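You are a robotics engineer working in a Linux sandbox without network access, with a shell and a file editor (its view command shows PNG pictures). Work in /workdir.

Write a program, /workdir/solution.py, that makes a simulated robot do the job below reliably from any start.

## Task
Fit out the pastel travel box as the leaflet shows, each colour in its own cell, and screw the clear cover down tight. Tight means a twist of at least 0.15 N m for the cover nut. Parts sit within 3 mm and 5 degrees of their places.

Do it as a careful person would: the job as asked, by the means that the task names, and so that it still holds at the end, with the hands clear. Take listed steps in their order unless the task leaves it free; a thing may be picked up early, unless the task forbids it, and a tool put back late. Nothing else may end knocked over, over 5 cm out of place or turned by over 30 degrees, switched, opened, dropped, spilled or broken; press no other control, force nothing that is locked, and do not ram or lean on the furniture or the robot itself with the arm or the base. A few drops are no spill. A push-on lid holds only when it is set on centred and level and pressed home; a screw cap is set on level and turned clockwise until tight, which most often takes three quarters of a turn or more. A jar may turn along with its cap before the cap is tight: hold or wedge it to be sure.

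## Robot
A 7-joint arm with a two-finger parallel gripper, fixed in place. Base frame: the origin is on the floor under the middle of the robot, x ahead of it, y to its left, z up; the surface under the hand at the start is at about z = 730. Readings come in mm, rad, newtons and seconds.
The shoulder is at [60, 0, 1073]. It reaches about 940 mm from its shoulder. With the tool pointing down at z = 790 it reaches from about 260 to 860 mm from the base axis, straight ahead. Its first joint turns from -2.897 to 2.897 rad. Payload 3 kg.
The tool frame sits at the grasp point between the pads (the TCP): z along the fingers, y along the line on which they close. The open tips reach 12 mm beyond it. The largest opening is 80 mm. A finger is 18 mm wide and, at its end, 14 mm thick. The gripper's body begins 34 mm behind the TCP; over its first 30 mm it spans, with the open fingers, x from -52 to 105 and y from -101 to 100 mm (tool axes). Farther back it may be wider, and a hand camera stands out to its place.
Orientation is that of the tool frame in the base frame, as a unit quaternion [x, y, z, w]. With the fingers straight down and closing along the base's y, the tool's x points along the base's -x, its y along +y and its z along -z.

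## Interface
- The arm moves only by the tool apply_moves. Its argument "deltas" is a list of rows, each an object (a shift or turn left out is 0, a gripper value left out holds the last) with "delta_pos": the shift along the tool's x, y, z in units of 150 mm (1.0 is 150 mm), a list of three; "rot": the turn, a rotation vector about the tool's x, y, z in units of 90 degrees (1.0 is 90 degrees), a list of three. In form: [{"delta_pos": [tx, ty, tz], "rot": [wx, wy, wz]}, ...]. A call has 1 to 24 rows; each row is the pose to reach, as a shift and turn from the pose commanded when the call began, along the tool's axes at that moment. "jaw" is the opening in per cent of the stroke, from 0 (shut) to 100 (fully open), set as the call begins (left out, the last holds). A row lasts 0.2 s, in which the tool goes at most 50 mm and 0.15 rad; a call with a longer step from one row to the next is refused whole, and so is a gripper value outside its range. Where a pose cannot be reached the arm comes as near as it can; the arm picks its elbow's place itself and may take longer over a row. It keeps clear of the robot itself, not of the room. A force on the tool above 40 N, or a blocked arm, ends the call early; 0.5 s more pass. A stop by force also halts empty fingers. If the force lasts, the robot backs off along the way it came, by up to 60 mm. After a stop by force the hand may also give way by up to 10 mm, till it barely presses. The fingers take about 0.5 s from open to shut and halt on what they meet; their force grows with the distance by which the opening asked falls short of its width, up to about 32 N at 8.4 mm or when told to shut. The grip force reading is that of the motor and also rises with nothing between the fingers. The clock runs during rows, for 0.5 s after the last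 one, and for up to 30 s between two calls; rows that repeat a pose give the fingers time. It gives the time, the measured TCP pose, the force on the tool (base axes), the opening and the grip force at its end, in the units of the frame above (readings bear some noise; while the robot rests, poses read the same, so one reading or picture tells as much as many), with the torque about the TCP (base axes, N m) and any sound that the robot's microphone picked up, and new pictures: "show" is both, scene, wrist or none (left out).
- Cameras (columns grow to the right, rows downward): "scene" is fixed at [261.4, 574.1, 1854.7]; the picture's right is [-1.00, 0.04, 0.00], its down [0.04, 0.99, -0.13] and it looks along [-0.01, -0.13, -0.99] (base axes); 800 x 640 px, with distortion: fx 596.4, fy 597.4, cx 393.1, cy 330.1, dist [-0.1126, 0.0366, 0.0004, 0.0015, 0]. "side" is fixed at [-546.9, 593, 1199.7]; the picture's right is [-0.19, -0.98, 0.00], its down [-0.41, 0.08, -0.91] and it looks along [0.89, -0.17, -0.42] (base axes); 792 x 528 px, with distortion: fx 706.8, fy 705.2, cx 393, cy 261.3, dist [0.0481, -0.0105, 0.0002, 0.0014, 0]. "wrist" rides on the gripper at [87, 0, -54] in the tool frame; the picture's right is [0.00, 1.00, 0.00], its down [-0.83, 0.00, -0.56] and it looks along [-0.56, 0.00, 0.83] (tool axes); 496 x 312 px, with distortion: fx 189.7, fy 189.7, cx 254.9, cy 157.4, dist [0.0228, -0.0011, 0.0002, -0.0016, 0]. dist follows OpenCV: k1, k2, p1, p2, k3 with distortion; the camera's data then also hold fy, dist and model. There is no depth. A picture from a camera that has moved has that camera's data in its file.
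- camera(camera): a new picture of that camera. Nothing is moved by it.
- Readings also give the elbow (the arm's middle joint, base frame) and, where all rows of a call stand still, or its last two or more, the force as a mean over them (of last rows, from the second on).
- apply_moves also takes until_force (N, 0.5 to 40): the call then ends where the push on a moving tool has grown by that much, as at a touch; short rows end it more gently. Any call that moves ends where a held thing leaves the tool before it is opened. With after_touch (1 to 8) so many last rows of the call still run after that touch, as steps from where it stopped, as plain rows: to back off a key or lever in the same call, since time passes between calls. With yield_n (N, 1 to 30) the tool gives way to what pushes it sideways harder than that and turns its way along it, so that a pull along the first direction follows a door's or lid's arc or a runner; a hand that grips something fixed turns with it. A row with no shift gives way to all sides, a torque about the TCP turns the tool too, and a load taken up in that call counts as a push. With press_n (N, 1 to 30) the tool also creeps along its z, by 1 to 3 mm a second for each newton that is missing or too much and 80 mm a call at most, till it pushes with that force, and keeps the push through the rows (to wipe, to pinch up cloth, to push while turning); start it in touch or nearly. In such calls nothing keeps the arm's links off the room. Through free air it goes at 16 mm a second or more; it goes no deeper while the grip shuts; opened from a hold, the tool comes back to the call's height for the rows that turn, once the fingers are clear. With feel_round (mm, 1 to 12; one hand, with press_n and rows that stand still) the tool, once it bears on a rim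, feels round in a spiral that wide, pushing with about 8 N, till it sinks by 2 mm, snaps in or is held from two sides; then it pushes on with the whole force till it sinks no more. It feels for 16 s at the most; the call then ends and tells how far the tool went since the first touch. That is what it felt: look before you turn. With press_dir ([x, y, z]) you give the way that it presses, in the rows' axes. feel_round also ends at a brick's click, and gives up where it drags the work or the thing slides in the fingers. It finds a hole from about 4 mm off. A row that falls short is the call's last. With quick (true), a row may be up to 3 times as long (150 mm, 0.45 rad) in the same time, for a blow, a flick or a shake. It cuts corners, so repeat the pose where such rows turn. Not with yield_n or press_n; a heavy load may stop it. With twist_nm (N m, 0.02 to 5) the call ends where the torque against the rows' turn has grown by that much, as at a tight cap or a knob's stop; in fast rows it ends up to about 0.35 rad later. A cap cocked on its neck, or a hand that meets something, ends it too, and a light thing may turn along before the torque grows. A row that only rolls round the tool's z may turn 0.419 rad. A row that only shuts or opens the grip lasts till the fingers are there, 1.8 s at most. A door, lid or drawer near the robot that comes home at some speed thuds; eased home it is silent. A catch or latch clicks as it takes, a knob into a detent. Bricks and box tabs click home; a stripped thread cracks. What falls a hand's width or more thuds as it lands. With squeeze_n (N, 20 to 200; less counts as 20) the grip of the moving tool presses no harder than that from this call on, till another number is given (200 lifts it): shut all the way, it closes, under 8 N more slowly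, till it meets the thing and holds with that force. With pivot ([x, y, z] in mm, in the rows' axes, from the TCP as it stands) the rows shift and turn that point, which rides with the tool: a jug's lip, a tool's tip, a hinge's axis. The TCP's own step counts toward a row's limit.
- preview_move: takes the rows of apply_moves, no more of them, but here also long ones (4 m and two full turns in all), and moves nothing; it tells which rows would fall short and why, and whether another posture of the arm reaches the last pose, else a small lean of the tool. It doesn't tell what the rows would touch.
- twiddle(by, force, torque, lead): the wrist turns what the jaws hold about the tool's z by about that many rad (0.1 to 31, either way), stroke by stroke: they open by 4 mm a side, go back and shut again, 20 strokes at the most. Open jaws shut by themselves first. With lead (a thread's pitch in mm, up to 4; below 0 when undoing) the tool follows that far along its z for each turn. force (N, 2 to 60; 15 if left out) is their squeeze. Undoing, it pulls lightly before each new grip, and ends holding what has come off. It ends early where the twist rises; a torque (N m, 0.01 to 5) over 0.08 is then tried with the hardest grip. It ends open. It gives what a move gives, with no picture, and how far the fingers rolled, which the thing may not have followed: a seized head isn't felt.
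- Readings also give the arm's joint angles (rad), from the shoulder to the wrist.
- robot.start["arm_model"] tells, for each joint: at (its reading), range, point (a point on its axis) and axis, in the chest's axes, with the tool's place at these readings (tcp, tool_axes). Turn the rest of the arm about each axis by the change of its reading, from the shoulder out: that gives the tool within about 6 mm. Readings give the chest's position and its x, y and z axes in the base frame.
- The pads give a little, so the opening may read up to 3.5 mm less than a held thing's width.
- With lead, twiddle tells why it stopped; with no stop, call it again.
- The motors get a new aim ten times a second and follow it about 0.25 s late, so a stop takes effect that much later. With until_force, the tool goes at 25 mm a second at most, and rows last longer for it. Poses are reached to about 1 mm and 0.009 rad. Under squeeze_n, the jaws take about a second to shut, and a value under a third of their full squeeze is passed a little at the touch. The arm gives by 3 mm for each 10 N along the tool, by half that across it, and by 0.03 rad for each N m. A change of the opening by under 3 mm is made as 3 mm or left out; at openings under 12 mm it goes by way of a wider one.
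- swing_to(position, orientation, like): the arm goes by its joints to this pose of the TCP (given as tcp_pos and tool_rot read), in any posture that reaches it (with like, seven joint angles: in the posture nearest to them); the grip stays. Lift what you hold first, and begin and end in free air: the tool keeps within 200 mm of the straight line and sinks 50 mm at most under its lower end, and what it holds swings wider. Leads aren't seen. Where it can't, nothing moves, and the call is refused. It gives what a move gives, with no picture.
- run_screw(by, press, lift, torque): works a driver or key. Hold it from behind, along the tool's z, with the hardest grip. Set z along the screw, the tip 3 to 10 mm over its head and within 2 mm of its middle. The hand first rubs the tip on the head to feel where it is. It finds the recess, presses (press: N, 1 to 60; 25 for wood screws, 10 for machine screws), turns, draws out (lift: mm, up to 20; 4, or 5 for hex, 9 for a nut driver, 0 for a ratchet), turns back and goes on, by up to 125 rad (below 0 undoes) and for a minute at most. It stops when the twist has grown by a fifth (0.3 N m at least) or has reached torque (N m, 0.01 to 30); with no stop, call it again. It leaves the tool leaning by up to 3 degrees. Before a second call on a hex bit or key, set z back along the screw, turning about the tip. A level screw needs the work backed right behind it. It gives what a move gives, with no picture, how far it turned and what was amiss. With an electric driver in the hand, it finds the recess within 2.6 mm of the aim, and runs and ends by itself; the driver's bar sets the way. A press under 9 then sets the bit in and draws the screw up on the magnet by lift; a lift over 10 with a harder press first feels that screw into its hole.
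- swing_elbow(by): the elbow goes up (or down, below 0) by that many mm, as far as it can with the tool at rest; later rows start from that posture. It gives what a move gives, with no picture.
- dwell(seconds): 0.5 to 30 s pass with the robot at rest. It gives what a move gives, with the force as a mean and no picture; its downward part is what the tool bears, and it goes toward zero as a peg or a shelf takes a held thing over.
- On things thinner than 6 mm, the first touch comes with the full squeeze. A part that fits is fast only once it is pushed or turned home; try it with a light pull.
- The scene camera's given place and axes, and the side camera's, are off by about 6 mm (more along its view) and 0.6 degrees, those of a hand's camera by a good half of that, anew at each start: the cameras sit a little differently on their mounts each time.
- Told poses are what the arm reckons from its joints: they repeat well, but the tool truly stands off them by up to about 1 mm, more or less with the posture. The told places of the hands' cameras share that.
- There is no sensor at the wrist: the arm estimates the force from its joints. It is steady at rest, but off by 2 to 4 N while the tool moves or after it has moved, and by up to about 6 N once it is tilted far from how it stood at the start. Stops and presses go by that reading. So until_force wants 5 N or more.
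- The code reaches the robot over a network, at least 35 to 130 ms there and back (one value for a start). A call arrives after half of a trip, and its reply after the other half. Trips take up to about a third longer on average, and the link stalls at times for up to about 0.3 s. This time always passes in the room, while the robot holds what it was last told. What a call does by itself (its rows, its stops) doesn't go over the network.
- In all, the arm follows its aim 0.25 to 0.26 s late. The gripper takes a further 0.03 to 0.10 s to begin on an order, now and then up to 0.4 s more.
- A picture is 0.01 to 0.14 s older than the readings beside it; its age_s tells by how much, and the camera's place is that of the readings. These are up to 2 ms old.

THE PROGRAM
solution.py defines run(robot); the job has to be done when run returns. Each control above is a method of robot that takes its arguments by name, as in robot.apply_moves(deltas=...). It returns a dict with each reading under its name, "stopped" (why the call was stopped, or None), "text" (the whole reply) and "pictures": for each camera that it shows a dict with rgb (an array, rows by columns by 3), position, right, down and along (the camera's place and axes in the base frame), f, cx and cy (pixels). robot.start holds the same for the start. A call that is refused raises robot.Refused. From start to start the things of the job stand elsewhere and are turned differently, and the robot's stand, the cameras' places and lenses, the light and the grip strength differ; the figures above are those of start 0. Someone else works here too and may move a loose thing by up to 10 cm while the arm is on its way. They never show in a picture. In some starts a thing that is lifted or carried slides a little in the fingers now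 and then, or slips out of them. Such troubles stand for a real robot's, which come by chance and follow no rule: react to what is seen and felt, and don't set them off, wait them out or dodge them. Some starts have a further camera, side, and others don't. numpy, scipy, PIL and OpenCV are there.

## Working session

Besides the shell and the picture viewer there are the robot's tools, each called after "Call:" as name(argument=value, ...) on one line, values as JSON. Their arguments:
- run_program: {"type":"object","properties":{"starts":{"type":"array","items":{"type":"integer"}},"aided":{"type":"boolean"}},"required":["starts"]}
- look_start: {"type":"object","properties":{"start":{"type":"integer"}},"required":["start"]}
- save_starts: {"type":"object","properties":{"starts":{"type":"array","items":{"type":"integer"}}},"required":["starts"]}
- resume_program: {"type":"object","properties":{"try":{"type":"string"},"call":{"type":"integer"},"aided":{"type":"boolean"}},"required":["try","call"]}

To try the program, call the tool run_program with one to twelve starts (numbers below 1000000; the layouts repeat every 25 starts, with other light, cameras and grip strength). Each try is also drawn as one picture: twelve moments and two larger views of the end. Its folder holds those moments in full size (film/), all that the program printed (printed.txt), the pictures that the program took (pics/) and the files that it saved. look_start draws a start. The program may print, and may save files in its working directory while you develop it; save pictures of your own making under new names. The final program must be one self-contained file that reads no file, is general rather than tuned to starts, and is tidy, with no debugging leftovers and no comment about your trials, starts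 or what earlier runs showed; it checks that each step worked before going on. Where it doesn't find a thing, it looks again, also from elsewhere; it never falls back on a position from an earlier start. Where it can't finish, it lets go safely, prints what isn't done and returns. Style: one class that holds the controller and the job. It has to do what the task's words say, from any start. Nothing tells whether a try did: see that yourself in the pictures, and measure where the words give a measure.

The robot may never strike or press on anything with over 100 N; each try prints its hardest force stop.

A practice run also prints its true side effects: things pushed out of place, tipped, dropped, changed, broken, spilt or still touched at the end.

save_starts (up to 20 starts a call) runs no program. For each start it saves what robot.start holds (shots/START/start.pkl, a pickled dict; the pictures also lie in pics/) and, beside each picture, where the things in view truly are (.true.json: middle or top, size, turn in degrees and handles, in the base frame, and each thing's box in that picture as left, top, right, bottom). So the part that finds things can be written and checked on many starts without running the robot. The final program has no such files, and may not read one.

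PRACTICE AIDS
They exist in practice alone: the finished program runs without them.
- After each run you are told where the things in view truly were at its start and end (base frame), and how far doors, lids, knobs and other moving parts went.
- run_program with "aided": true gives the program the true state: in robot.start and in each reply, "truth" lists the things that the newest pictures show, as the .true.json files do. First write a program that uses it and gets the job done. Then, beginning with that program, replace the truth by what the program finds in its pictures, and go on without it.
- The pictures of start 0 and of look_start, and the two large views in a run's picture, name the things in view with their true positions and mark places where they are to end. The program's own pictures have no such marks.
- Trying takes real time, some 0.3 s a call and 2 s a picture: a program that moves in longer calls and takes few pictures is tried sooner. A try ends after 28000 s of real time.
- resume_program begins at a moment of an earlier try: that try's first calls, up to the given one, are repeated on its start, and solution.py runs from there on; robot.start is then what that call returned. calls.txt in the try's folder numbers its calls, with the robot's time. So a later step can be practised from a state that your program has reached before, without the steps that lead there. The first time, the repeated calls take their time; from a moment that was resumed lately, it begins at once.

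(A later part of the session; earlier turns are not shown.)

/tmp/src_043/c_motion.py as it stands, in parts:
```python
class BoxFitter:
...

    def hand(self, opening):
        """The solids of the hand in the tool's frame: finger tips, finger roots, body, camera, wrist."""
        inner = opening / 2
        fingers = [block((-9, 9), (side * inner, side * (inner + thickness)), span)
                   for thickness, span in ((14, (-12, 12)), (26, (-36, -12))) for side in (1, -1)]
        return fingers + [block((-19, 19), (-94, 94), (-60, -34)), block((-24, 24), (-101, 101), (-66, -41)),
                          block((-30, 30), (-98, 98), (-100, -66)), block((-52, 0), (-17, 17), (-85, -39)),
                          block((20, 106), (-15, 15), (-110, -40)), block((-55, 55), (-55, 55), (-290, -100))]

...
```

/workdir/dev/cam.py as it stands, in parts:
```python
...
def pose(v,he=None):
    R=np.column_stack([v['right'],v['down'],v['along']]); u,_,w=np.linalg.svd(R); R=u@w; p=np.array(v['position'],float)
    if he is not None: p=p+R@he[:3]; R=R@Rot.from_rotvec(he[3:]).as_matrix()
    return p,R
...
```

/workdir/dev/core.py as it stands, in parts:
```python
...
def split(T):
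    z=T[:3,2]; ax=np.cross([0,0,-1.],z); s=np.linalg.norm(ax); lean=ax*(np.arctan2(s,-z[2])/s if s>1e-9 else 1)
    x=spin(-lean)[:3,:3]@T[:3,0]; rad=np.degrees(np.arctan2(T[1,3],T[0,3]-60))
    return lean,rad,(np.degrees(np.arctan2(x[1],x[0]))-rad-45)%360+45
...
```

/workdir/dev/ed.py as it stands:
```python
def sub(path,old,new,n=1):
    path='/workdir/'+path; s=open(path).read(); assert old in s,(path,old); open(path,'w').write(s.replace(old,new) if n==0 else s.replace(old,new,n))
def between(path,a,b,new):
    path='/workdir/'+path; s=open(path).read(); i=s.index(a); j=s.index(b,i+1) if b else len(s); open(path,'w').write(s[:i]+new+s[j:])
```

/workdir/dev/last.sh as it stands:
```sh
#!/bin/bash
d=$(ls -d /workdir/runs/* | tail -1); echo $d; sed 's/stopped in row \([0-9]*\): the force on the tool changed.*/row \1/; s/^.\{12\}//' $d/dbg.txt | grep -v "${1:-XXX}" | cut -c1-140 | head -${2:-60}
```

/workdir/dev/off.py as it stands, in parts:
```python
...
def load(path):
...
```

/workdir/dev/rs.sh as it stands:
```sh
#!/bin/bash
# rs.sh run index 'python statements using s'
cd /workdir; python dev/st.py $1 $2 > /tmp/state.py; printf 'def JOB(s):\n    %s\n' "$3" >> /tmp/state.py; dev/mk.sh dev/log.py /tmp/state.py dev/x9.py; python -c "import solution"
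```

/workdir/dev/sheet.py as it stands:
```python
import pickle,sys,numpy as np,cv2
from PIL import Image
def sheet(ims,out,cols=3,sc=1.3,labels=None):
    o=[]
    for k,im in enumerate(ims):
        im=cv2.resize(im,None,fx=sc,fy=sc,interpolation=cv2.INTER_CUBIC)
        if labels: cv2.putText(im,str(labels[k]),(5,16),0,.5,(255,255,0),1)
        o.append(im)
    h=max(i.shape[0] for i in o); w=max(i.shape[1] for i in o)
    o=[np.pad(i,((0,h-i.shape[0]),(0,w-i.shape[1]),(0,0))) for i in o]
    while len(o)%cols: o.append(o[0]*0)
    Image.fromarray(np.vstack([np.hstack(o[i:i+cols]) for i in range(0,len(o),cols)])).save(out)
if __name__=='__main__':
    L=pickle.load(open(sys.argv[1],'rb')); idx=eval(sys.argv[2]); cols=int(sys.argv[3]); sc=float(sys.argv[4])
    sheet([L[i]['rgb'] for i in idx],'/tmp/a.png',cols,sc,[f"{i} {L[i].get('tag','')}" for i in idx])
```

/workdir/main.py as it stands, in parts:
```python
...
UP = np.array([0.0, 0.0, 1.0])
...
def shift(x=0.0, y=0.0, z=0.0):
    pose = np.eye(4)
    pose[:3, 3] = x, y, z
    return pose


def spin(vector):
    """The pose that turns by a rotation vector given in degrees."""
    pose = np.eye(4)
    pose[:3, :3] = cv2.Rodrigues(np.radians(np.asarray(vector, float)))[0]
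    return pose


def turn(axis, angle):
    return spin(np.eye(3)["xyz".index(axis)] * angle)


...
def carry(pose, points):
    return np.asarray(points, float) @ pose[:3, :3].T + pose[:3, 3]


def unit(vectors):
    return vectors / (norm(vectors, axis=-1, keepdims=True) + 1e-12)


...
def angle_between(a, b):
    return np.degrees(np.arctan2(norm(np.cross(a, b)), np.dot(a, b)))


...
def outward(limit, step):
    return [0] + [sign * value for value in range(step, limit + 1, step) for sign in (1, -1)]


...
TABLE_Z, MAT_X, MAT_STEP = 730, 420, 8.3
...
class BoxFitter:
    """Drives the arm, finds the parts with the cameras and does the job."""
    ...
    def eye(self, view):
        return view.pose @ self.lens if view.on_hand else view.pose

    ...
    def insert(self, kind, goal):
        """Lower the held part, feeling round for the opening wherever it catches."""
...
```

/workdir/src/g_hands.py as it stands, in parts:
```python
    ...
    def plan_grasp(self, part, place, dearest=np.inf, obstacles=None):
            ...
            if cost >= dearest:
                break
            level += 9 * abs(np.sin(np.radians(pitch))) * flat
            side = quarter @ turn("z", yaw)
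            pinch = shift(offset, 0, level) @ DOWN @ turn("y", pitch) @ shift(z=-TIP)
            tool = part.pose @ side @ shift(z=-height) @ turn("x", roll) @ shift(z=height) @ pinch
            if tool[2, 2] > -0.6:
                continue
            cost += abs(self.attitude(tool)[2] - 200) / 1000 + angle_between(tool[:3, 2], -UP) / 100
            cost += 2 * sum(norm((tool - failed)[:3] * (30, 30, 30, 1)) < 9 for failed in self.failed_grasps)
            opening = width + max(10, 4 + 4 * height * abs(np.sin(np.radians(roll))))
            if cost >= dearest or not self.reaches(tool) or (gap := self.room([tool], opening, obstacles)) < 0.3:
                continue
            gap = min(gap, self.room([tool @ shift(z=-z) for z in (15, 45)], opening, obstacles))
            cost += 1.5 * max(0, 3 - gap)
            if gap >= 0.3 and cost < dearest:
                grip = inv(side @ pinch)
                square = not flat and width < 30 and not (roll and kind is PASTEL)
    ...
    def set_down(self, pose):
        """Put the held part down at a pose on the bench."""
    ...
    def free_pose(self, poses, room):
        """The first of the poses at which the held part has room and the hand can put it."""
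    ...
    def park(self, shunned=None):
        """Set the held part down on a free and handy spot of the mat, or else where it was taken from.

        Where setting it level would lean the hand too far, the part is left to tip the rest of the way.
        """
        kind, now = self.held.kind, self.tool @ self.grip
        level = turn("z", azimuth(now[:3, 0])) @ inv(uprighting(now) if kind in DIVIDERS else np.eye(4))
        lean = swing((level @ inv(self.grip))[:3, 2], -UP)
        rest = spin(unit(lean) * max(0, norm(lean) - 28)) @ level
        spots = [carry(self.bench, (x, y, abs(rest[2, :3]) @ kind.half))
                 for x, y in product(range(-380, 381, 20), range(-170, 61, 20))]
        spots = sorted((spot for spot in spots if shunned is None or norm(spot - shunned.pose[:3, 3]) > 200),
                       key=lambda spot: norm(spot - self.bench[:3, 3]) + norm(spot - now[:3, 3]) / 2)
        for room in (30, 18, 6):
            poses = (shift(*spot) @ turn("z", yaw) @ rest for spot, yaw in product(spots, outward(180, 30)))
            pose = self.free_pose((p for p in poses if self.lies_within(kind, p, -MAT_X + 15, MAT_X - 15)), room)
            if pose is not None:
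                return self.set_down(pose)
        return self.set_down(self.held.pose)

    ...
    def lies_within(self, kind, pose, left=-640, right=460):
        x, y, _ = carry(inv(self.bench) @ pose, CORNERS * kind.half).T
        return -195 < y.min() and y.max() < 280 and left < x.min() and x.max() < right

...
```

```bash
cd /workdir && cat $(ls -d runs/* | tail -1)/dbg.txt | cut -c1-400
```

```text
   0 1617.5  [-20.0 -138.0 30.0 | 90.0 p28.0 r0.0] True
   1 1621.3  [ 0.1  0.3  0.1  2.5 -2.3  0.2 -0.6]
   2 1624.2  [-20.5 -138.1 30.0 | 90.1 p28.2 r0.2] [ 0.1  0.4  0.2  2.5 -2.5  0.3 -0.5] time_s: 1624.2
tcp_pos: [448.4, 140.1, 768.2]
tool_rot: [0.97, 0.001, 0.244, 0.001]
ft_force: [1.6, 0.5, 2.0]
moment: [-0.22, 0.61, 0.13]
width: 7.9
gripper_force: 0.0
joint angles: [0.101, 0.382, 0.168, 2.499, -2.452, 0.278, -0.475]
elbow: [251.1, 33.0, 1336.0]
joints allow a turn about the tool's 
```

```bash
cd /workdir && cat > /tmp/t9.py <<'EOF'
import sys,re; sys.path.insert(0,'/workdir/dev')
from off import *
S=pickle.load(open('/workdir/shots/69/start.pkl','rb')); f=BoxFitter(SimpleNamespace(start=S)); M=S['arm_model']
print(np.array(M['range']).T)
def fk(q):
    T=np.eye(4)
    for a,p,x,y in zip(M['axis'],M['point'],q,M['at']): T=T@shift(*p)@spin(np.array(a)*np.degrees(x-y))@shift(*-np.array(p))
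    E=shift(*M['tcp']); E[:3,:3]=np.array(M['tool_axes']).T
    return shift(*S['chest position'])@T@E
def bend(pose):
    wrist = pose[:3, 3] - 207 * pose[:3, 2] - f.shoulder
    stretch = np.hypot(wrist @ pose[:3, 2], norm(wrist @ pose[:3, :2]) - 88)
    return angle_between(wrist,pose[:3,2])-np.degrees(np.arccos(min(1,(stretch**2+47600)/(786*stretch)))), np.degrees(np.arctan2(norm(wrist @ pose[:3, :2]) - 88, wrist @ pose[:3, 2]))-np.degrees(np.arccos(min(1,(stretch**2+47600)/(786*stretch))))
for q2,q4,q6 in ((0.4,2.3,.4),(0.4,2.5,0),(0.4,2.5,-.3),(.8,1.5,.8),(.8,1.8,0),(0,2.4,.5),(0,2.7,0.)):
    T=fk([0,q2,0,q4,0,q6,0]); print(T[:3,3],T[:3,2]*57,round(np.degrees(q6)),np.array(bend(T)))
B=[]
for d in sorted(glob.glob('/workdir/runs/043_*')):
    D=pickle.load(open(d+'/log.pkl','rb')); f=BoxFitter(SimpleNamespace(start=D['start']))
    b=[(bend(l['tool'])[1],l['tag']) for l in D['log']]; B+=b; print(d[-2:],[(round(x),t[:4]) for x,t in sorted(b)[:5]])
EOF
python /tmp/t9.py
```

```text
[[-2.9 -1.7 -2.9  0.1 -2.9 -0.6 -3.6]
 [ 2.9  1.7  2.9  3.   2.9  3.1  2.1]]
[594.4  -0.  816.7] [  2.4  -0.  -57. ] 23 [36.6 35. ]
[566.1  -0.  798.8] [ 13.6  -0.  -55.3] 0 [17.3 12.1]
[613.3   0.  846.7] [ 29.4   0.  -48.8] -17 [ 2.9 -5.1]
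[782.1  -0.  836.4] [  2.4  -0.  -57. ] 46 [58.6 57.9]
[795.1   0.  815.4] [ 29.4  -0.  -48.8] 0 [17.6 12.1]
[597.8  -0.  981.5] [ 13.6  -0.  -55.3] 29 [41.  40.8]
[549.4   0.  927.5] [ 24.4  -0.  -51.5] 0 [17.3 12.1]
63 [(16, 'insp'), (19, 'insp'), (19, 'insp'), (22, 'insp'), (22, 'insp')]
64 [(0, 'insp'), (3, 'insp'), (6, 'insp'), (8, 'insp'), (15, 'insp')]
65 [(-3, 'insp'), (2, 'insp'), (3, 'insp'), (4, 'insp'), (5, 'insp')]
66 [(-3, 'insp'), (-3, 'insp'), (-3, 'insp'), (-1, 'insp'), (1, 'insp')]
67 [(8, 'insp'), (9, 'insp'), (12, 'insp'), (12, 'insp'), (13, 'insp')]
68 [(-3, 'insp'), (-3, 'insp'), (-2, 'insp'), (1, 'insp'), (15, 'take')]
69 [(0, 'insp'), (0, 'insp'), (3, 'insp'), (6, 'insp'), (6, 'insp')]
70 [(4, 'insp'), (5, 'insp'), (5, 'insp'), (6, 'insp'), (20, 'take')]
75 [(2, 'insp'), (4, 'insp'), (5, 'insp'), (6, 'insp'), (13, 'insp')]
80 [(2, 'insp'), (4, 'insp'), (5, 'insp'), (14, 'insp'), (20, 'take')]
81 [(4, 'insp'), (5, 'insp'), (5, 'insp'), (14, 'insp'), (21, 'take')]
82 [(-3, 'insp'), (-2, 'insp'), (0, 'insp'), (1, 'insp'), (1, 'insp')]
```

```bash
cd /workdir && grep settle runs/039_*/dbg.txt runs/043_*/dbg.txt runs/045_*/dbg.txt | python -c "
import sys,re
import numpy as np
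J=[]
for l in sys.stdin:
    j=np.array(re.findall(r'\[([^\]]*)\]',l)[-1].split(),float); J.append(j)
    if abs(j[4])>1.0 or abs(j[2])>0.9: print(l[5:16],re.findall(r'\[([^\]]*)\]',l)[0],j)
print(len(J),np.min(J,0),np.max(J,0))" | tail -30; grep -h wrench runs/043_*/dbg.txt | awk '{for(i=1;i<=NF;i++) if($i=="j7") print $(i+1),$(i+2)}' | sort -n | sed -n '1p;$p'
```

```text
043_start66 -120.1 -91.9 60.5 | 65.8 p20.0 r0.0 [ 0.9  0.4 -0.6  2.5 -1.1  0.  -1.3]
043_start66 -55.9 -91.1 60.5 | 65.8 p20.0 r0.0 [ 0.7  0.4 -0.6  2.5 -1.4 -0.  -1.1]
30 [-1.3  0.1 -0.8  1.1 -1.4 -0.3 -3. ] [2.2 1.  0.7 2.8 0.4 1.3 1.4]
-3.0 -1.8
-2.7 -2.8
```

```bash
cd /workdir && cat > /tmp/e7.py <<'EOF'
import sys; sys.path.insert(0,'/workdir/dev')
from ed import *
P='src/g_hands.py'
between(P,'        rest = spin(unit(lean)','        return self.set_down(self.held.pose)','''        spots = [carry(self.bench, (x, y, 0)) for x, y in product(range(-380, 381, 20), range(-170, 61, 20))]
        spots = sorted((spot for spot in spots if shunned is None or norm(spot - shunned.pose[:3, 3]) > 200),
                       key=lambda spot: norm(spot - self.bench[:3, 3]) + norm(spot - now[:3, 3]) / 2)
        for room, limit in product((30, 18, 6), (44, 28)):
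            rest = spin(unit(lean) * max(0, norm(lean) - limit)) @ level
            rest = shift(z=abs(rest[2, :3]) @ kind.half) @ rest
            poses = (shift(*spot) @ turn("z", yaw) @ rest for spot, yaw in product(spots, outward(180, 30)))
            pose = self.free_pose((pose for pose in poses if self.lies_within(kind, pose, 15 - MAT_X, MAT_X - 15)
                                   and not self.strain(pose @ inv(self.grip))), room)
            if pose is not None:
                return self.set_down(pose)
''')
sub(P,"angle_between(tool[:3, 2], -UP) / 100\n","angle_between(tool[:3, 2], -UP) / 100 + 2 * self.strain(tool)\n")
sub('src/c_motion.py','    def hand(self','''    def strain(self, pose):
        """How much too far the fingers point away from the robot, which stretches its wrist."""
        return max(0, pose[:2, 2] @ unit((pose[:3, 3] - self.shoulder)[:2]) - 0.3)

    def hand(self''')
EOF
python /tmp/e7.py; dev/rs.sh 045_start69 26 's.persist(s.install,s.steps[19]); print("done",s.steps[19].done)'
```

```text
call 1151 done 19
```

Call:
resume_program(try="045_start69", call=1151, aided=true)

```text
start 69: the program ran to its end; ended at 1994 s after 264 calls; force stops 0; side effects: none; picture: runs/048_start69/film.png
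truly, at the start (base frame, mm): pastel travel box middle [577.0, 120.0, 764.0], turned -90.0 degrees; short divider middle [694.0, 392.0, 747.0], turned -120.0 degrees; short divider middle [705.0, 168.0, 747.0], turned -90.0 degrees; short divider middle [705.0, 16.0, 747.0], turned -90.0 degrees; long divider middle [432.0, 120.0, 747.0], turned -90.0 degrees; long divider middle [468.0, 120.0, 747.0], turned -90.0 degrees; jumbo pastel middle [463.0, 479.0, 748.0], turned 87.0 degrees; jumbo pastel middle [502.0, 356.0, 748.0], turned 36.0 degrees; jumbo pastel middle [569.0, 359.0, 748.0], turned -123.0 degrees; jumbo pastel middle [415.0, 511.0, 748.0], turned -122.0 degrees; jumbo pastel middle [577.0, 429.0, 748.0], turned 61.0 degrees; jumbo pastel middle [686.0, 493.0, 748.0], turned 171.0 degrees; jumbo pastel middle [488.0, 599.0, 739.0], turned -91.0 degrees; jumbo pastel middle [670.0, 572.0, 739.0], turned -18.0 degrees; jumbo pastel middle [622.0, 612.0, 739.0], turned -139.0 degrees; jumbo pastel middle [743.0, 470.0, 748.0], turned 73.0 degrees
truly, at the end (base frame, mm): pastel travel box middle [580.0, 114.0, 764.0], turned -91.0 degrees; short divider middle [589.0, 49.0, 755.0], turned 180.0 degrees; short divider middle [590.0, 178.0, 755.0], turned 0.0 degrees; short divider middle [590.0, 113.0, 755.0], turned 0.0 degrees; long divider middle [570.0, 114.0, 755.0], turned -90.0 degrees; long divider middle [608.0, 113.0, 755.0], turned -91.0 degrees; jumbo pastel middle [628.0, 210.0, 756.0], turned 90.0 degrees; jumbo pastel middle [628.0, 145.0, 756.0], turned 89.0 degrees; jumbo pastel middle [628.0, 81.0, 756.0], turned -91.0 degrees; jumbo pastel middle [627.0, 18.0, 756.0], turned -90.0 degrees; jumbo pastel middle [590.0, 210.0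, 756.0], turned 89.0 degrees; jumbo pastel middle [591.0, 147.0, 756.0], turned 88.0 degrees; jumbo pastel middle [589.0, 83.0, 756.0], turned -90.0 degrees; jumbo pastel middle [589.0, 18.0, 756.0], turned -90.0 degrees; jumbo pastel middle [552.0, 210.0, 756.0], turned -91.0 degrees; jumbo pastel middle [552.0, 147.0, 756.0], turned 89.0 degrees
done True
```

```bash
cd /workdir && dev/last.sh " box \[\|wrench\|regain\|grip " 60
```

```text
/workdir/runs/048_start69
 == 19 nut real 0
   locate [0]  [-11.5 -113.4 6.9 | -0.0 p-0.0 r-0.0] 0.7
   locate [0, 1]  [-11.7 -112.5 3.7 | -0.7 p-0.6 r3.5] 0.51
   locate [0, 2]  [-11.5 -113.5 5.7 | -0.7 p0.0 r0.0] 0.53
   locate [0, 3]  [-11.4 -113.6 5.6 | -0.7 p-0.0 r0.0] 0.52
   take [-11.5 -113.5 16.1 | -60.7 p-0.0 r-0.0] gap 4.1 cost 1.5 direct True t 2.4 w 23.2 [0.8 0.0 10.4 | -60.0 p-0.0 r-0.0]
   goal [-144.8 0.5 51.0 | -60.0 p-0.1 r-0.0] off [-0.4 0.7 -19.9 | 0.2 p-0.1 r-0.1]
   STOP [-145.2 0.1 64.1 | -60.2 p-0.0 r0.1] F [0.9 1.1 0.6] w 23.2 row 4
   STOP [-145.3 0.7 49.4 | -60.2 p-0.0 r0.1] F [ 0.8 -0.   1.7] w 23.2 row 4
   set down [-40.0 -130.0 7.0 | -0.3 p0.0 r0.0]
   STOP [-44.6 -131.3 15.8 | -60.2 p-0.0 r0.1] F [-0.2  0.8  0.4] w 23.2 row 11
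   locate [6]  [-41.1 -128.1 6.8 | -0.3 p0.0 r0.0] 0.68
   settle [-53.5 -149.3 55.7 | -120.3 p-30.0 r-0.0] [-0.5 -0.1  0.5] [0.  0.2 0.1] [ 1.7  0.6 -1.1  2.7 -0.5 -0.1  1.7]
   locate [6, 7]  [-41.0 -128.1 6.8 | -0.3 p0.0 r-0.0] 0.58
   take [-42.1 -129.9 16.7 | -120.3 p-30.0 r-0.0] gap 1.8 cost 18.6 direct False t 7.8 w 24.4 [3.7 0.0 9.2 | -116.6 p14.5 r-26.6]
   set down [-40.0 -150.0 17.9 | 128.7 p-28.7 r71.7]
   locate [8]  [-40.0 -154.0 15.8 | -145.7 p87.7 r-0.0] 0.55
   locate [8, 9]  [-39.9 -154.2 12.9 | -146.4 p88.8 r-0.0] 0.48
   locate [8, 10]  [-40.0 -154.2 13.1 | 34.1 p90.0 r-0.0] 0.46
   take [-35.9 -151.5 18.7 | -146.4 p28.8 r0.0] gap 3.9 cost 8.0 direct False t 7.3 w 23.1 [2.1 0.0 7.2 | 0.0 p-60.0 r-0.0]
   set down [-20.0 -150.0 12.4 | -170.3 p32.0 r-0.0]
   settle [-21.5 -150.3 59.7 | -170.3 p-28.0 r0.0] [-0.3 -0.1  0.6] [-0.  -0.1  0. ] [ 1.6  0.5 -1.   2.6 -0.1  0.5  2.1]
   STOP [-24.2 -151.9 18.5 | -170.3 p-28.0 r-0.0] F [-0.6 -1.6  4. ] w 23.1 row 11
   locate [11]  [-25.7 -150.4 7.2 | -170.3 p-0.0 r0.0] 0.64
   locate [11, 12]  [-25.7 -150.3 7.5 | -170.3 p-0.0 r0.0] 0.64
   take [-25.7 -150.4 15.4 | -50.3 p0.0 r-0.0] gap 3.4 cost 0.0 direct True t 0.1 w 24.4 [0.1 0.0 8.0 | 120.0 p0.0 r0.0]
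   goal [-144.4 -0.8 48.1 | -60.0 p-0.4 r0.0] off [-0.1 -0.2 -19.9 | 0.2 p0.2 r0.2]
   STOP [-144.5 -0.1 54.2 | -60.1 p-0.4 r0.1] F [-1.9  1.6  2. ] w 24.4 row 5
   inspect 18 [-0.0 0.5 -0.1 | -0.1 p-0.0 r-0.0] 0.55 
```

```bash
cd /workdir && ls && ls dev src runs && wc -l src/*.py && cat dev/mk.sh
```

```text
dev
main.py
pics
runs
shots
solution.py
src
start0
dev:
base.py
cam.py
cellset.py
cmp.py
core.py
d.sh
ed.py
fault.py
fin.py
geo.py
geo2.py
last.sh
lay.py
log.py
mk.sh
mkdiv.py
mover.py
moves.py
o25.py
off.py
rs.sh
s0.py
sh.py
sheet.py
slides.py
sm.py
st.py
t_box.py
t_cand.py
t_det.py
t_dim.py
t_map.py
t_p0.py
tr.sh
x1.py
x2.py
x3.py
x4.py
x5.py
x6.py
x7.py
x8.py
x9.py

runs:
003_start0
004_start0
005_start0
006_start0
007_start0
008_start0
009_start0
010_start1
010_start10
010_start11
010_start12
010_start2
010_start3
010_start4
010_start5
010_start6
010_start7
010_start8
010_start9
011_start0
012_start0
013_start0
014_start0
015_start0
016_start0
017_start0
018_start0
019_start0
020_start0
021_start0
022_start0
023_start1
023_start2
023_start3
023_start4
023_start5
023_start6
023_start7
023_start8
024_start6
025_start5
026_start5
027_start5
028_start5
029_start5
030_start5
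031_start10
031_start11
031_start12
031_start13
031_start14
031_start15
031_start16
031_start17
031_start18
031_start19
031_start20
031_start9
032_start17
033_start17
034_start18
035_start18
036_start18
037_start18
038_start13
039_start46
039_start47
039_start48
039_start49
039_start50
039_start51
039_start52
039_start53
039_start54
039_start58
039_start59
039_start62
040_start59
041_start59
042_start50
043_start63
043_start64
043_start65
043_start66
043_start67
043_start68
043_start69
043_start70
043_start75
043_start80
043_start81
043_start82
045_start64
045_start65
045_start66
045_start68
045_start69
045_start70
045_start80
045_start82
046_start69
047_start69
048_start69

src:
a_geometry.py
b_constants.py
c_motion.py
d_vision.py
e_box.py
f_parts.py
g_hands.py
h_job.py
  173 src/a_geometry.py
  106 src/b_constants.py
  163 src/c_motion.py
  163 src/d_vision.py
  107 src/e_box.py
  199 src/f_parts.py
  297 src/g_hands.py
  233 src/h_job.py
 1441 total
#!/bin/bash
# mk.sh [dev files...] : builds main.py from src and solution.py = main + dev files
cd /workdir; cat src/*.py > main.py; cat main.py "$@" > solution.py
```

```bash
cd /workdir && cat src/a_geometry.py src/b_constants.py src/c_motion.py
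```

```text
"""Fit out the pastel travel box and screw its clear cover down.

Lengths are in mm and angles in degrees. Poses are 4 x 4 matrices in the base frame.
The box's own frame has its origin under the middle of the body, x along it and the handle at -y.
The bench's frame lies on the middle of the mat, with the leaflet at +y.
A solid is a pair of a pose and half sizes.
"""
from itertools import product
from types import SimpleNamespace

import cv2
import numpy as np
from numpy.linalg import inv, norm
from scipy.ndimage import maximum_filter
from scipy.optimize import linear_sum_assignment
from scipy.spatial.transform import Rotation

UP = np.array([0.0, 0.0, 1.0])
CORNERS = np.array(list(product((-1, 1), repeat=3)), float)
CELL = 2  # mm per pixel of a plan


def shift(x=0.0, y=0.0, z=0.0):
    pose = np.eye(4)
    pose[:3, 3] = x, y, z
    return pose


def spin(vector):
    """The pose that turns by a rotation vector given in degrees."""
    pose = np.eye(4)
    pose[:3, :3] = cv2.Rodrigues(np.radians(np.asarray(vector, float)))[0]
    return pose


def turn(axis, angle):
    return spin(np.eye(3)["xyz".index(axis)] * angle)


def nudge(step):
    return shift(*step[:3]) @ spin(step[3:6])


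def rotation_of(pose):
    return Rotation.from_matrix(pose[:3, :3]).as_rotvec(degrees=True)


def is_small(change, distance, angle):
    return norm(change[:3, 3]) < distance and norm(rotation_of(change)) < angle


def carry(pose, points):
    return np.asarray(points, float) @ pose[:3, :3].T + pose[:3, 3]


def unit(vectors):
    return vectors / (norm(vectors, axis=-1, keepdims=True) + 1e-12)


def wrap(angle, period=360):
    return (angle + period / 2) % period - period / 2


def azimuth(vector):
    return np.degrees(np.arctan2(vector[1], vector[0]))


def angle_between(a, b):
    return np.degrees(np.arctan2(norm(np.cross(a, b)), np.dot(a, b)))


def swing(a, b):
    """The shortest rotation vector that takes direction a to direction b."""
    return unit(np.cross(a, b)) * angle_between(a, b)


def uprighting(pose):
    """The quarter turns about a pose's x that bring its z nearest to upright."""
    return turn("x", 90 * round(np.arctan2(-pose[2, 1], pose[2, 2]) / (np.pi / 2)))


def block(xs, ys, zs, pose=np.eye(4)):
    bounds = np.array([xs, ys, zs], float)
    return pose @ shift(*bounds.mean(1)), np.ptp(bounds, axis=1) / 2


def moved(pose, solids):
    return [(pose @ place, half) for place, half in solids]


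def gaps(first, second):
    """For each pair of solids, their widest separation along any axis; below 0 they overlap."""
    (pose_a, half_a), (pose_b, half_b) = ([np.array(column) for column in zip(*s)] for s in (first, second))
    axes_a, axes_b = np.broadcast_arrays(pose_a[:, None, :3, :3].swapaxes(2, 3),
                                         pose_b[None, :, :3, :3].swapaxes(2, 3))
    crossed = np.cross(axes_a[:, :, :, None], axes_b[:, :, None]).reshape(len(first), len(second), 9, 3)
    axes = np.concatenate([axes_a, axes_b, unit(crossed + 1e-6 * UP)], 2)
    apart = abs(axes @ (pose_a[:, None, :3, 3:] - pose_b[None, :, :3, 3:]))
    apart -= abs(axes @ axes_a.swapaxes(2, 3)) @ half_a[:, None, :, None]
    apart -= abs(axes @ axes_b.swapaxes(2, 3)) @ half_b[None, :, :, None]
    return apart.max((2, 3))


def hidden(eye, points, solids):
    """Which points lie behind or inside one of the solids, seen from the eye."""
    blocked = np.zeros(points.shape[:-1], bool)
    for pose, half in solids:
        origin = (eye - pose[:3, 3]) @ pose[:3, :3]
        slope = 1 / ((points - eye) @ pose[:3, :3] + 1e-9)
        middle, extent = -origin * slope, (half - 0.3) * abs(slope)
        enter, leave = (middle - extent).max(-1), (middle + extent).min(-1)
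        blocked |= (enter < leave) & (enter < 1) & (leave > 0)
    return blocked


def taps(image, yaw, xs, ys):
    """Copies of a plan, each shifted to bring one point of a turned grid onto the origin."""
    points = np.rint(carry(turn("z", yaw), [(x, y, 0) for x in xs for y in ys])[:, :2] / CELL).astype(int)
    rim = abs(points).max()
    padded, (height, width) = np.pad(image, rim), image.shape
    return np.array([padded[y:y + height, x:x + width] for x, y in points + rim])


def rectangle(half_x, half_y):
    return [(half_x, -half_y), (half_x, half_y), (-half_x, half_y), (-half_x, -half_y)]


def circle(radius, sides=24):
    angles = np.arange(sides) * 2 * np.pi / sides
    return radius * np.c_[np.cos(angles), np.sin(angles)]


def prism(outline, low, high, cap, pose=np.eye(4)):
    """Samples along the convex edges of a prism with an anticlockwise outline.

    Each holds a point, the edge's direction, the vectors across its two faces and their normals.
    Short edges are sampled more densely, so that they count too.
    """
    def steps(length):
        count = max(1, round(np.sqrt(length * 2.5) - 1))
        return (np.arange(count) + 0.5) / count * length

    corners, rise, samples = np.c_[outline, np.zeros(len(outline))], UP * (high - low), []
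    for before, here, after in zip(np.roll(corners, 1, 0), corners, np.roll(corners, -1, 0)):
        arriving, leaving = unit(here - before), unit(after - here)
        out = np.cross(leaving, UP)
        for step in steps(norm(after - here)):
            samples.append([here + leaving * step + UP * high, leaving, -out * cap, -rise, UP, out])
            samples.append([here + leaving * step + UP * low, leaving, -out * cap, rise, -UP, out])
        if np.cross(arriving, leaving)[2] > 0:
            samples += [[here + UP * (low + step), UP, before - here, after - here, np.cross(arriving, UP), out]
                        for step in steps(high - low)]
    samples = np.array(samples) @ pose[:3, :3].T
    samples[:, 0] += pose[:3, 3]
    return samples


def marking(outline, pose):
    """Samples along the border of a flat shape."""
    samples = prism(outline, 0, 0, 100, pose)
    samples = samples[samples[:, 4] @ pose[:3, 2] > 0.5]
    samples[:, 5] = -samples[:, 4]
    return samples


def notched(half_x, half_y, places, depth):
    """One long side of an outline, from -x to +x, with notches 5 mm wide."""
    side = [(-half_x, half_y)]
    for x in places:
        side += [(x - 2.5, half_y), (x - 2.5, half_y + depth), (x + 2.5, half_y + depth), (x + 2.5, half_y)]
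    return side + [(half_x, half_y)]


def outward(limit, step):
    return [0] + [sign * value for value in range(step, limit + 1, step) for sign in (1, -1)]


def holding(top, depths, sides, offsets=(0,), rolls=(0,), pitch=30):
    """The ways to pinch a thing from above, each with its cost, the plainest first.

    A side is a yaw, the width across it and a cost. The first depth and offset are the best.
    """
    return sorted((cost + 0.4 * (depths[0] - depth) + 0.02 * abs(offset - offsets[0]) + 0.06 * np.hypot(roll, tilt),
                   yaw, width, offset, top - depth, roll, tilt)
                  for depth, (yaw, width, cost), offset, roll, tilt
                  in product(depths, sides, offsets, rolls, outward(pitch, 10)))


DOWN = turn("x", 180)
TIP = 12
ATTEMPTS = 6
TABLE_Z, MAT_X, MAT_STEP = 730, 420, 8.3
FLOOR, RIM, STUD_X, PITCH = 9, 30, 144, 1
SHORT_SLOTS, LONG_SLOTS = (-64, 0, 64), (19, -19)
# In the leaflet's order; log ratios of red to green, of green to blue, and of brightness to the ground's.
SHADES = dict(yellow=(0.12, 1.3, 0.55), orange=(0.55, 0.96, 0.55), red=(1.21, 0.04, 0.42), pink=(0.39, -0.21, 0.55),
              green=(-0.7, 0.79, 0.2), teal=(-1.27, -0.04, 0.18), blue=(-0.52, -0.75, 0.3), purple=(0.55, -0.9, 0.2),
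              white=(0, -0.03, 0.55), grey=(0, -0.09, 0.08), brown=(0.37, 0.27, -0.1), black=(0, -0.1, -0.8))

WARM, BRIGHT = np.array([1.0, 0.0, -1.0]), np.ones(3)
WELL = notched(126, 55, SHORT_SLOTS, 5) + [(y, -x) for x, y in notched(55, 126, (-19, 19), 5)[1:-1]]
WELL += [(-x, -y) for x, y in WELL]
BOX = SimpleNamespace(
    tone=WARM,
    edges=np.concatenate([prism(rectangle(160, 67), 0, RIM, 12), prism(WELL, FLOOR, RIM, 12)]),
    solids=[block((-160, 160), (-67, 67), (0, FLOOR)),
            block((-160, 160), (55, 67), (0, RIM)), block((-160, 160), (-67, -55), (0, RIM)),
            block((126, 160), (-67, 67), (0, RIM)), block((-160, -126), (-67, 67), (0, RIM)),
            block((141, 147), (-3, 3), (RIM, 50)), block((-147, -141), (-3, 3), (RIM, 50)),
            block((-52, 52), (-88, -67), (8, 22))])
BOARD = shift(-21, 152.4, 6) @ turn("x", 60) @ shift(0, 150, 0)
LEAFLET = SimpleNamespace(
    tone=BRIGHT,
    edges=marking(rectangle(211.5, 150), BOARD),
    solids=[block((-212, 212), (-152, 152), (-6, 0), BOARD), block((-170, 130), (163, 323), (0, 12))])
MAT = SimpleNamespace(
    tone=None,
    edges=prism(rectangle(MAT_X, 275), -MAT_STEP, 0, 100, shift(y=75)),
    solids=[block((-MAT_X - 2, MAT_X + 2), (-200, 350), (-50, 0)), block((-900, 900), (-400, 600), (-50, -MAT_STEP))])
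HOLDERS = [block((x - 7, x + 7), (y - 11, y + 11), (0, 6))
           for x, y in [*product((-246, -155, -94, -3, 59, 150), [118]), *product((-101, 101), (-119, -155))]]

# entry: how far over its place a part is clear of the box; slack: how high it may stop and still be in.
DIVIDER = dict(tone=WARM, hue=(0.135, 0.24), levels=[9], rise=4, symmetry=180, entry=29, slack=2.5, lean=22, opening=14)
FACES = [(0, 4, 0), (180, 4, 0)]
SHORT = SimpleNamespace(
    name="short divider", half=np.array([59, 2, 8]), yaw_step=4, **DIVIDER,
    rests=[turn("y", pitch) @ turn("x", roll) for pitch, roll in product(outward(14, 14), outward(90, 90))],
    holds=holding(8, (9, 7, 5, 3), FACES, outward(50, 10) + [55, -55], outward(27, 3)),
    edges=prism([(-59, -8), (59, -8)] + notched(59, 8, (-19, 19), -8)[::-1], -2, 2, 16, turn("x", 90)))
LONG = SimpleNamespace(
    name="long divider", half=np.array([130, 2, 8]), yaw_step=2, **DIVIDER,
    rests=[turn("x", roll) for roll in outward(90, 90)],
    holds=holding(8, (9, 7, 5), FACES, (46, 38, 30, 20, 0, -30, 80, -80), outward(27, 3), 20),
    edges=prism(notched(130, -8, SHORT_SLOTS, 8) + [(130, 8), (-130, 8)], -2, 2, 16, turn("x", 90)))
FLAT_HOLDS = holding(2, (5, 3), [(0, 16, 0), (180, 16, 0)], outward(50, 10), outward(9, 3))
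PASTEL = SimpleNamespace(
    name="pastel", half=np.array([25, 9.5, 9.5]), tone=None, levels=[17, 9], rise=8, yaw_step=10,
    rests=[turn("x", 22), turn("x", -22), turn("y", 12), turn("y", -12)], symmetry=180, entry=30, lean=22, opening=28,
    holds=holding(9.5, (7, 5, 3), [(0, 19, 0), (180, 19, 0), (90, 50, 1), (270, 50, 1)], outward(8, 8), outward(12, 6)),
    edges=prism(rectangle(22.3, 6.8), -6.8, 6.8, 18), rounding=2.7)
BOSS = prism(circle(7.7, 20), -7.3, -2.5, 10)
NUT = SimpleNamespace(
    name="nut", half=np.array([12.2, 12.2, 7]), tone=None, hue=(0.2, 0.8), levels=[9], rise=4, yaw_step=180,
    rests=[turn("z", yaw) @ turn("y", tilt) for yaw, tilt in product(range(0, 360, 45), (55, 85))],
    symmetry=30, entry=24, slack=9, lean=12, opening=36,
    holds=sorted((0.7 * (5.4 - depth) + 0.1 * abs(side) + 0.06 * abs(pitch), yaw, 24.5,
                  *carry(shift(z=1.6) @ turn("y", -pitch), (side, 0, -depth))[[0, 2]], 0, pitch)
                 for depth, side, yaw, pitch in product((5.4, 3.2, 1), outward(4, 2), range(0, 360, 10), outward(150, 10))),
    edges=np.concatenate([prism(circle(12.1), -2.5, 6.5, 20), marking(circle(3.4, 12), shift(z=6.5)),
                          BOSS[BOSS[:, 0, 2] < -2.6], marking(circle(3.4, 12), shift(z=-7.3))]),
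    core=[block((-10.5, 10.5), (-4.5, 4.5), (-2.3, 6.3), turn("z", yaw)) for yaw in range(0, 180, 45)])
KNOB = prism(circle(10.4), 11, 21.8, 20)
COVER = SimpleNamespace(
    name="cover", half=np.array([160, 67, 2]), tone=None, levels=[4], rise=2, yaw_step=2,
    rests=[], symmetry=180, entry=28, slack=2.5, lean=12, opening=36,
    holds=holding(22, [15], [(yaw, 21, abs(yaw % 180 - 82) / 20) for yaw in range(7, 360, 15)], pitch=20),
    edges=np.concatenate([KNOB[KNOB[:, 0, 2] > 11.1]] + [marking(circle(radius, 14), shift(x, 0, 2))
                                                        for x in (-STUD_X, STUD_X) for radius in (3.3, 7)]))
DIVIDERS, KINDS = (SHORT, LONG), (LONG, SHORT, COVER, PASTEL, NUT)
for _kind in KINDS:
    _kind.solids = [(np.eye(4), _kind.half)] + [block((-11, 11), (-11, 11), (2, 24))] * (_kind is COVER)


def leaflet_steps():
    """The parts in the leaflet's order, each with its place in the box."""
    steps = [(SHORT, None, shift(x, 0, FLOOR + 8) @ turn("z", 90)) for x in SHORT_SLOTS]
    steps += [(LONG, None, shift(0, y, FLOOR + 8)) for y in LONG_SLOTS]
    steps += [(PASTEL, colour, shift(x, y, FLOOR + 9.5))
              for colour, (y, x) in zip(SHADES, product((38, 0, -38), (-96, -32, 32, 96)))]
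    steps += [(COVER, None, shift(z=RIM + 2))] + [(NUT, None, shift(x, 0, RIM + 11)) for x in (STUD_X, -STUD_X)]
    return [SimpleNamespace(kind=kind, colour=colour, name=f"{colour or ''} {kind.name}".strip(), place=place, done=False)
            for kind, colour, place in steps]


class Trouble(Exception):
    """A step did not work."""


class BoxFitter:
    """Drives the arm, finds the parts with the cameras and does the job."""

    def __init__(self, robot):
        self.robot = robot
        chest = shift(*robot.start["chest position"])
        chest[:3, :3] = np.transpose(robot.start["chest axes"])
        self.shoulder = carry(chest, robot.start["arm_model"]["point"][1])
        self.random = np.random.default_rng(0)
        self.lens, self.white = np.eye(4), np.ones(3)
        self.box = self.bench = None
        self.steps, self.parts, self.failed_grasps = leaflet_steps(), [], []
        self.held = self.grip = None
        self.note(robot.start)
        self.aim = self.tool.copy()

    # ---- the arm ----

    def note(self, reply):
        self.tool = shift(*reply["tcp_pos"])
        self.tool[:3, :3] = Rotation.from_quat(reply["tool_rot"]).as_matrix()
        self.width, self.force = reply["width"], np.array(reply["ft_force"])
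        self.joints = np.array(reply["joint angles"])
        return reply

    def stands_at(self, pose, distance, angle):
        return is_small(inv(pose) @ self.tool, distance, angle)

    def follow(self, path, **options):
        """Run through the poses; tell why the arm stopped early, if it did."""
        for first in range(0, len(path), 24):
            rows = path[first:first + 24]
            steps = [inv(self.aim) @ pose for pose in rows]
            deltas = [{"delta_pos": list(step[:3, 3] / 150), "rot": list(rotation_of(step) / 90)} for step in steps]
            stopped = self.note(self.robot.apply_moves(deltas=deltas, **options))["stopped"]
            if stopped or not self.stands_at(rows[-1], 8, 4):
                line = [a + (b - a) * t for a, b in zip([self.aim] + rows, rows) for t in np.linspace(0, 1, 41)]
                self.aim = min(line, key=lambda pose: norm((pose - self.tool) * (20, 20, 20, 1)))
                self.aim[:3, :3] = Rotation.from_matrix(self.aim[:3, :3]).as_matrix()
                if not self.stands_at(self.aim, 3, 2):
                    self.aim = self.tool.copy()
                return stopped or "the arm fell short"
            self.aim = rows[-1]
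        return None

    def attitude(self, pose):
        """The tool's lean, its bearing from the shoulder, and its heading within the wrist's range."""
        lean = swing(-UP, pose[:3, 2])
        bearing = azimuth(pose[:3, 3] - self.shoulder)
        return lean, bearing, (azimuth((spin(-lean) @ pose)[:3, 0]) - bearing - 45) % 360 + 45

    def line(self, start, end, step=40):
        """Rows along a straight line that turn the wrist the way round that it can go."""
        (lean_a, bearing_a, heading_a), (lean_b, bearing_b, heading_b) = self.attitude(start), self.attitude(end)
        yaw = heading_b - heading_a + wrap(bearing_b - bearing_a)
        way = end[:3, 3] - start[:3, 3]
        count = int(max(norm(way) / step, np.hypot(abs(yaw) * 1.05, norm(lean_b - lean_a) * 1.2) / 7.5)) + 1
        return [shift(*(start[:3, 3] + way * t)) @ spin(lean_a + (lean_b - lean_a) * t)
                @ turn("z", bearing_a + heading_a + yaw * t) @ DOWN for t in np.arange(1, count + 1) / count]

    def move(self, goal, step=40, **options):
        return self.follow(self.line(self.aim, goal, step), **options)

    def set_jaws(self, opening):
        """Work the fingers; a stop by force halts them, so they are told again."""
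        for _ in range(3):
            if not self.follow([self.aim] * 2, jaw=opening / 0.8):
                return

    def reaches(self, pose):
        wrist = pose[:3, 3] - 207 * pose[:3, 2] - self.shoulder
        stretch = np.hypot(wrist @ pose[:3, 2], norm(wrist @ pose[:3, :2]) - 88)
        return stretch < 700 and norm((pose[:3, 3] - self.shoulder)[:2]) > 270 and 72 < self.attitude(pose)[2] < 378

    def strain(self, pose):
        """How much too far the fingers point away from the robot, which stretches its wrist."""
        return max(0, pose[:2, 2] @ unit((pose[:3, 3] - self.shoulder)[:2]) - 0.3)

    def hand(self, opening):
        """The solids of the hand in the tool's frame: finger tips, finger roots, body, camera, wrist."""
        inner = opening / 2
        fingers = [block((-9, 9), (side * inner, side * (inner + thickness)), span)
                   for thickness, span in ((14, (-12, 12)), (26, (-36, -12))) for side in (1, -1)]
        return fingers + [block((-19, 19), (-94, 94), (-60, -34)), block((-24, 24), (-101, 101), (-66, -41)),
                          block((-30, 30), (-98, 98), (-100, -66)), block((-52, 0), (-17, 17), (-85, -39)),
                          block((20, 106), (-15, 15), (-110, -40)), block((-55, 55), (-55, 55), (-290, -100))]

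    def tip_height(self, pose, opening):
        """How far over the mat the lowest corner of the fingers is."""
        corners = [carry(finger, CORNERS * half) for finger, half in moved(pose, self.hand(opening)[:2])]
        return np.min(corners, (0, 1))[2] - self.bench[2, 3]

    def contents(self):
        """The solids of the box and of the parts fitted so far, in the box's frame."""
        return BOX.solids + [solid for step in self.steps if step.done for solid in moved(step.place, step.kind.solids)]

    def fixtures(self):
        return moved(self.bench, LEAFLET.solids) + moved(self.box, self.contents())

    def scenery(self, spared=None):
        """All that can hide a thing."""
        return self.fixtures() + [solid for part in self.parts if part is not self.held and part is not spared
                                  for solid in moved(part.pose, part.kind.solids)]

    def obstacles(self, spared=None):
        return self.scenery(spared) + moved(self.bench, MAT.solids + HOLDERS)

    def room(self, poses, opening, obstacles):
        """The empty hand's least gap to the obstacles; that of its body counts for less than that of the tips."""
        hand = self.hand(opening)
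        least = np.min([gaps(moved(pose, hand), obstacles).min(1) for pose in poses], 0)
        return min(least[:2].min(), least[2:].min() - 1.5)

    def clearance(self, poses, opening, obstacles):
        """The least gap between the hand, with what it holds, and the obstacles."""
        hand = self.hand(opening) + (moved(self.grip, self.held.kind.solids) if self.held else [])
        return min(gaps(moved(pose, hand), obstacles).min() for pose in poses)

    def travel(self, goal, opening=None):
        """Go to a pose in free air: directly, or else higher up and along the lane in front of the leaflet."""
        def lifted(pose, height, lane=np.inf):
            x, y, z = carry(inv(self.bench), pose[:3, 3])
            return shift(*(self.bench[:3, :3] @ [0, min(y, lane) - y, max(z, height) - z])) @ pose

        routes = [[]] + [[lifted(self.aim, z), lifted(goal, z)] for z in (75, 110)]
        routes += [[lifted(self.aim, z, 130), lifted(self.aim, z, y), lifted(goal, z, y), lifted(goal, z, 130)]
                   for z, y in ((110, 50), (110, -10), (170, -50))]
        obstacles, width = self.obstacles(), self.width if opening is None else opening
        wanted = min(14, self.clearance([self.aim, goal], width, obstacles) - 1)
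        best, widest = None, -np.inf
        for route in routes:
            stops = [self.aim] + route + [goal]
            path = [row for a, b in zip(stops, stops[1:]) for row in self.line(a, b)]
            gap = self.clearance(path, width, obstacles)
            if gap > widest:
                best, widest = path, gap
            if gap >= wanted:
                break
        if widest < min(0, self.clearance([self.aim], width, obstacles) - 1):
            raise Trouble("there is no free way for the hand")
        stopped = self.follow(best + [goal], **({} if opening is None else {"jaw": opening / 0.8}))
        if stopped:
            raise Trouble(f"the way was cut short ({stopped})")
        self.settle(goal)

    def settle(self, goal):
        """Keep the elbow up, and the arm's aim where the tool is."""
        if abs(self.joints[2]) > 0.5:
            self.note(self.robot.swing_elbow(by=200))
        if not self.stands_at(goal, 1.1, 0.55):
            try:
                self.note(self.robot.swing_to(position=list(goal[:3, 3]), like=list(self.joints),
                                              orientation=list(Rotation.from_matrix(goal[:3, :3]).as_quat())))
            except self.robot.Refused:
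                self.aim = self.tool.copy()

    def rise(self, height):
        """Go straight up, then turn the wrist away from the end of its range."""
        self.follow([shift(z=z) @ self.aim for z in np.linspace(0, height, int(height / 15) + 2)[1:]])
        roll = np.degrees(np.clip(self.joints[6], -2.6, 1) - self.joints[6])
        if roll:
            self.follow([self.aim @ turn("z", roll * t / 10) for t in range(1, 11)])
```

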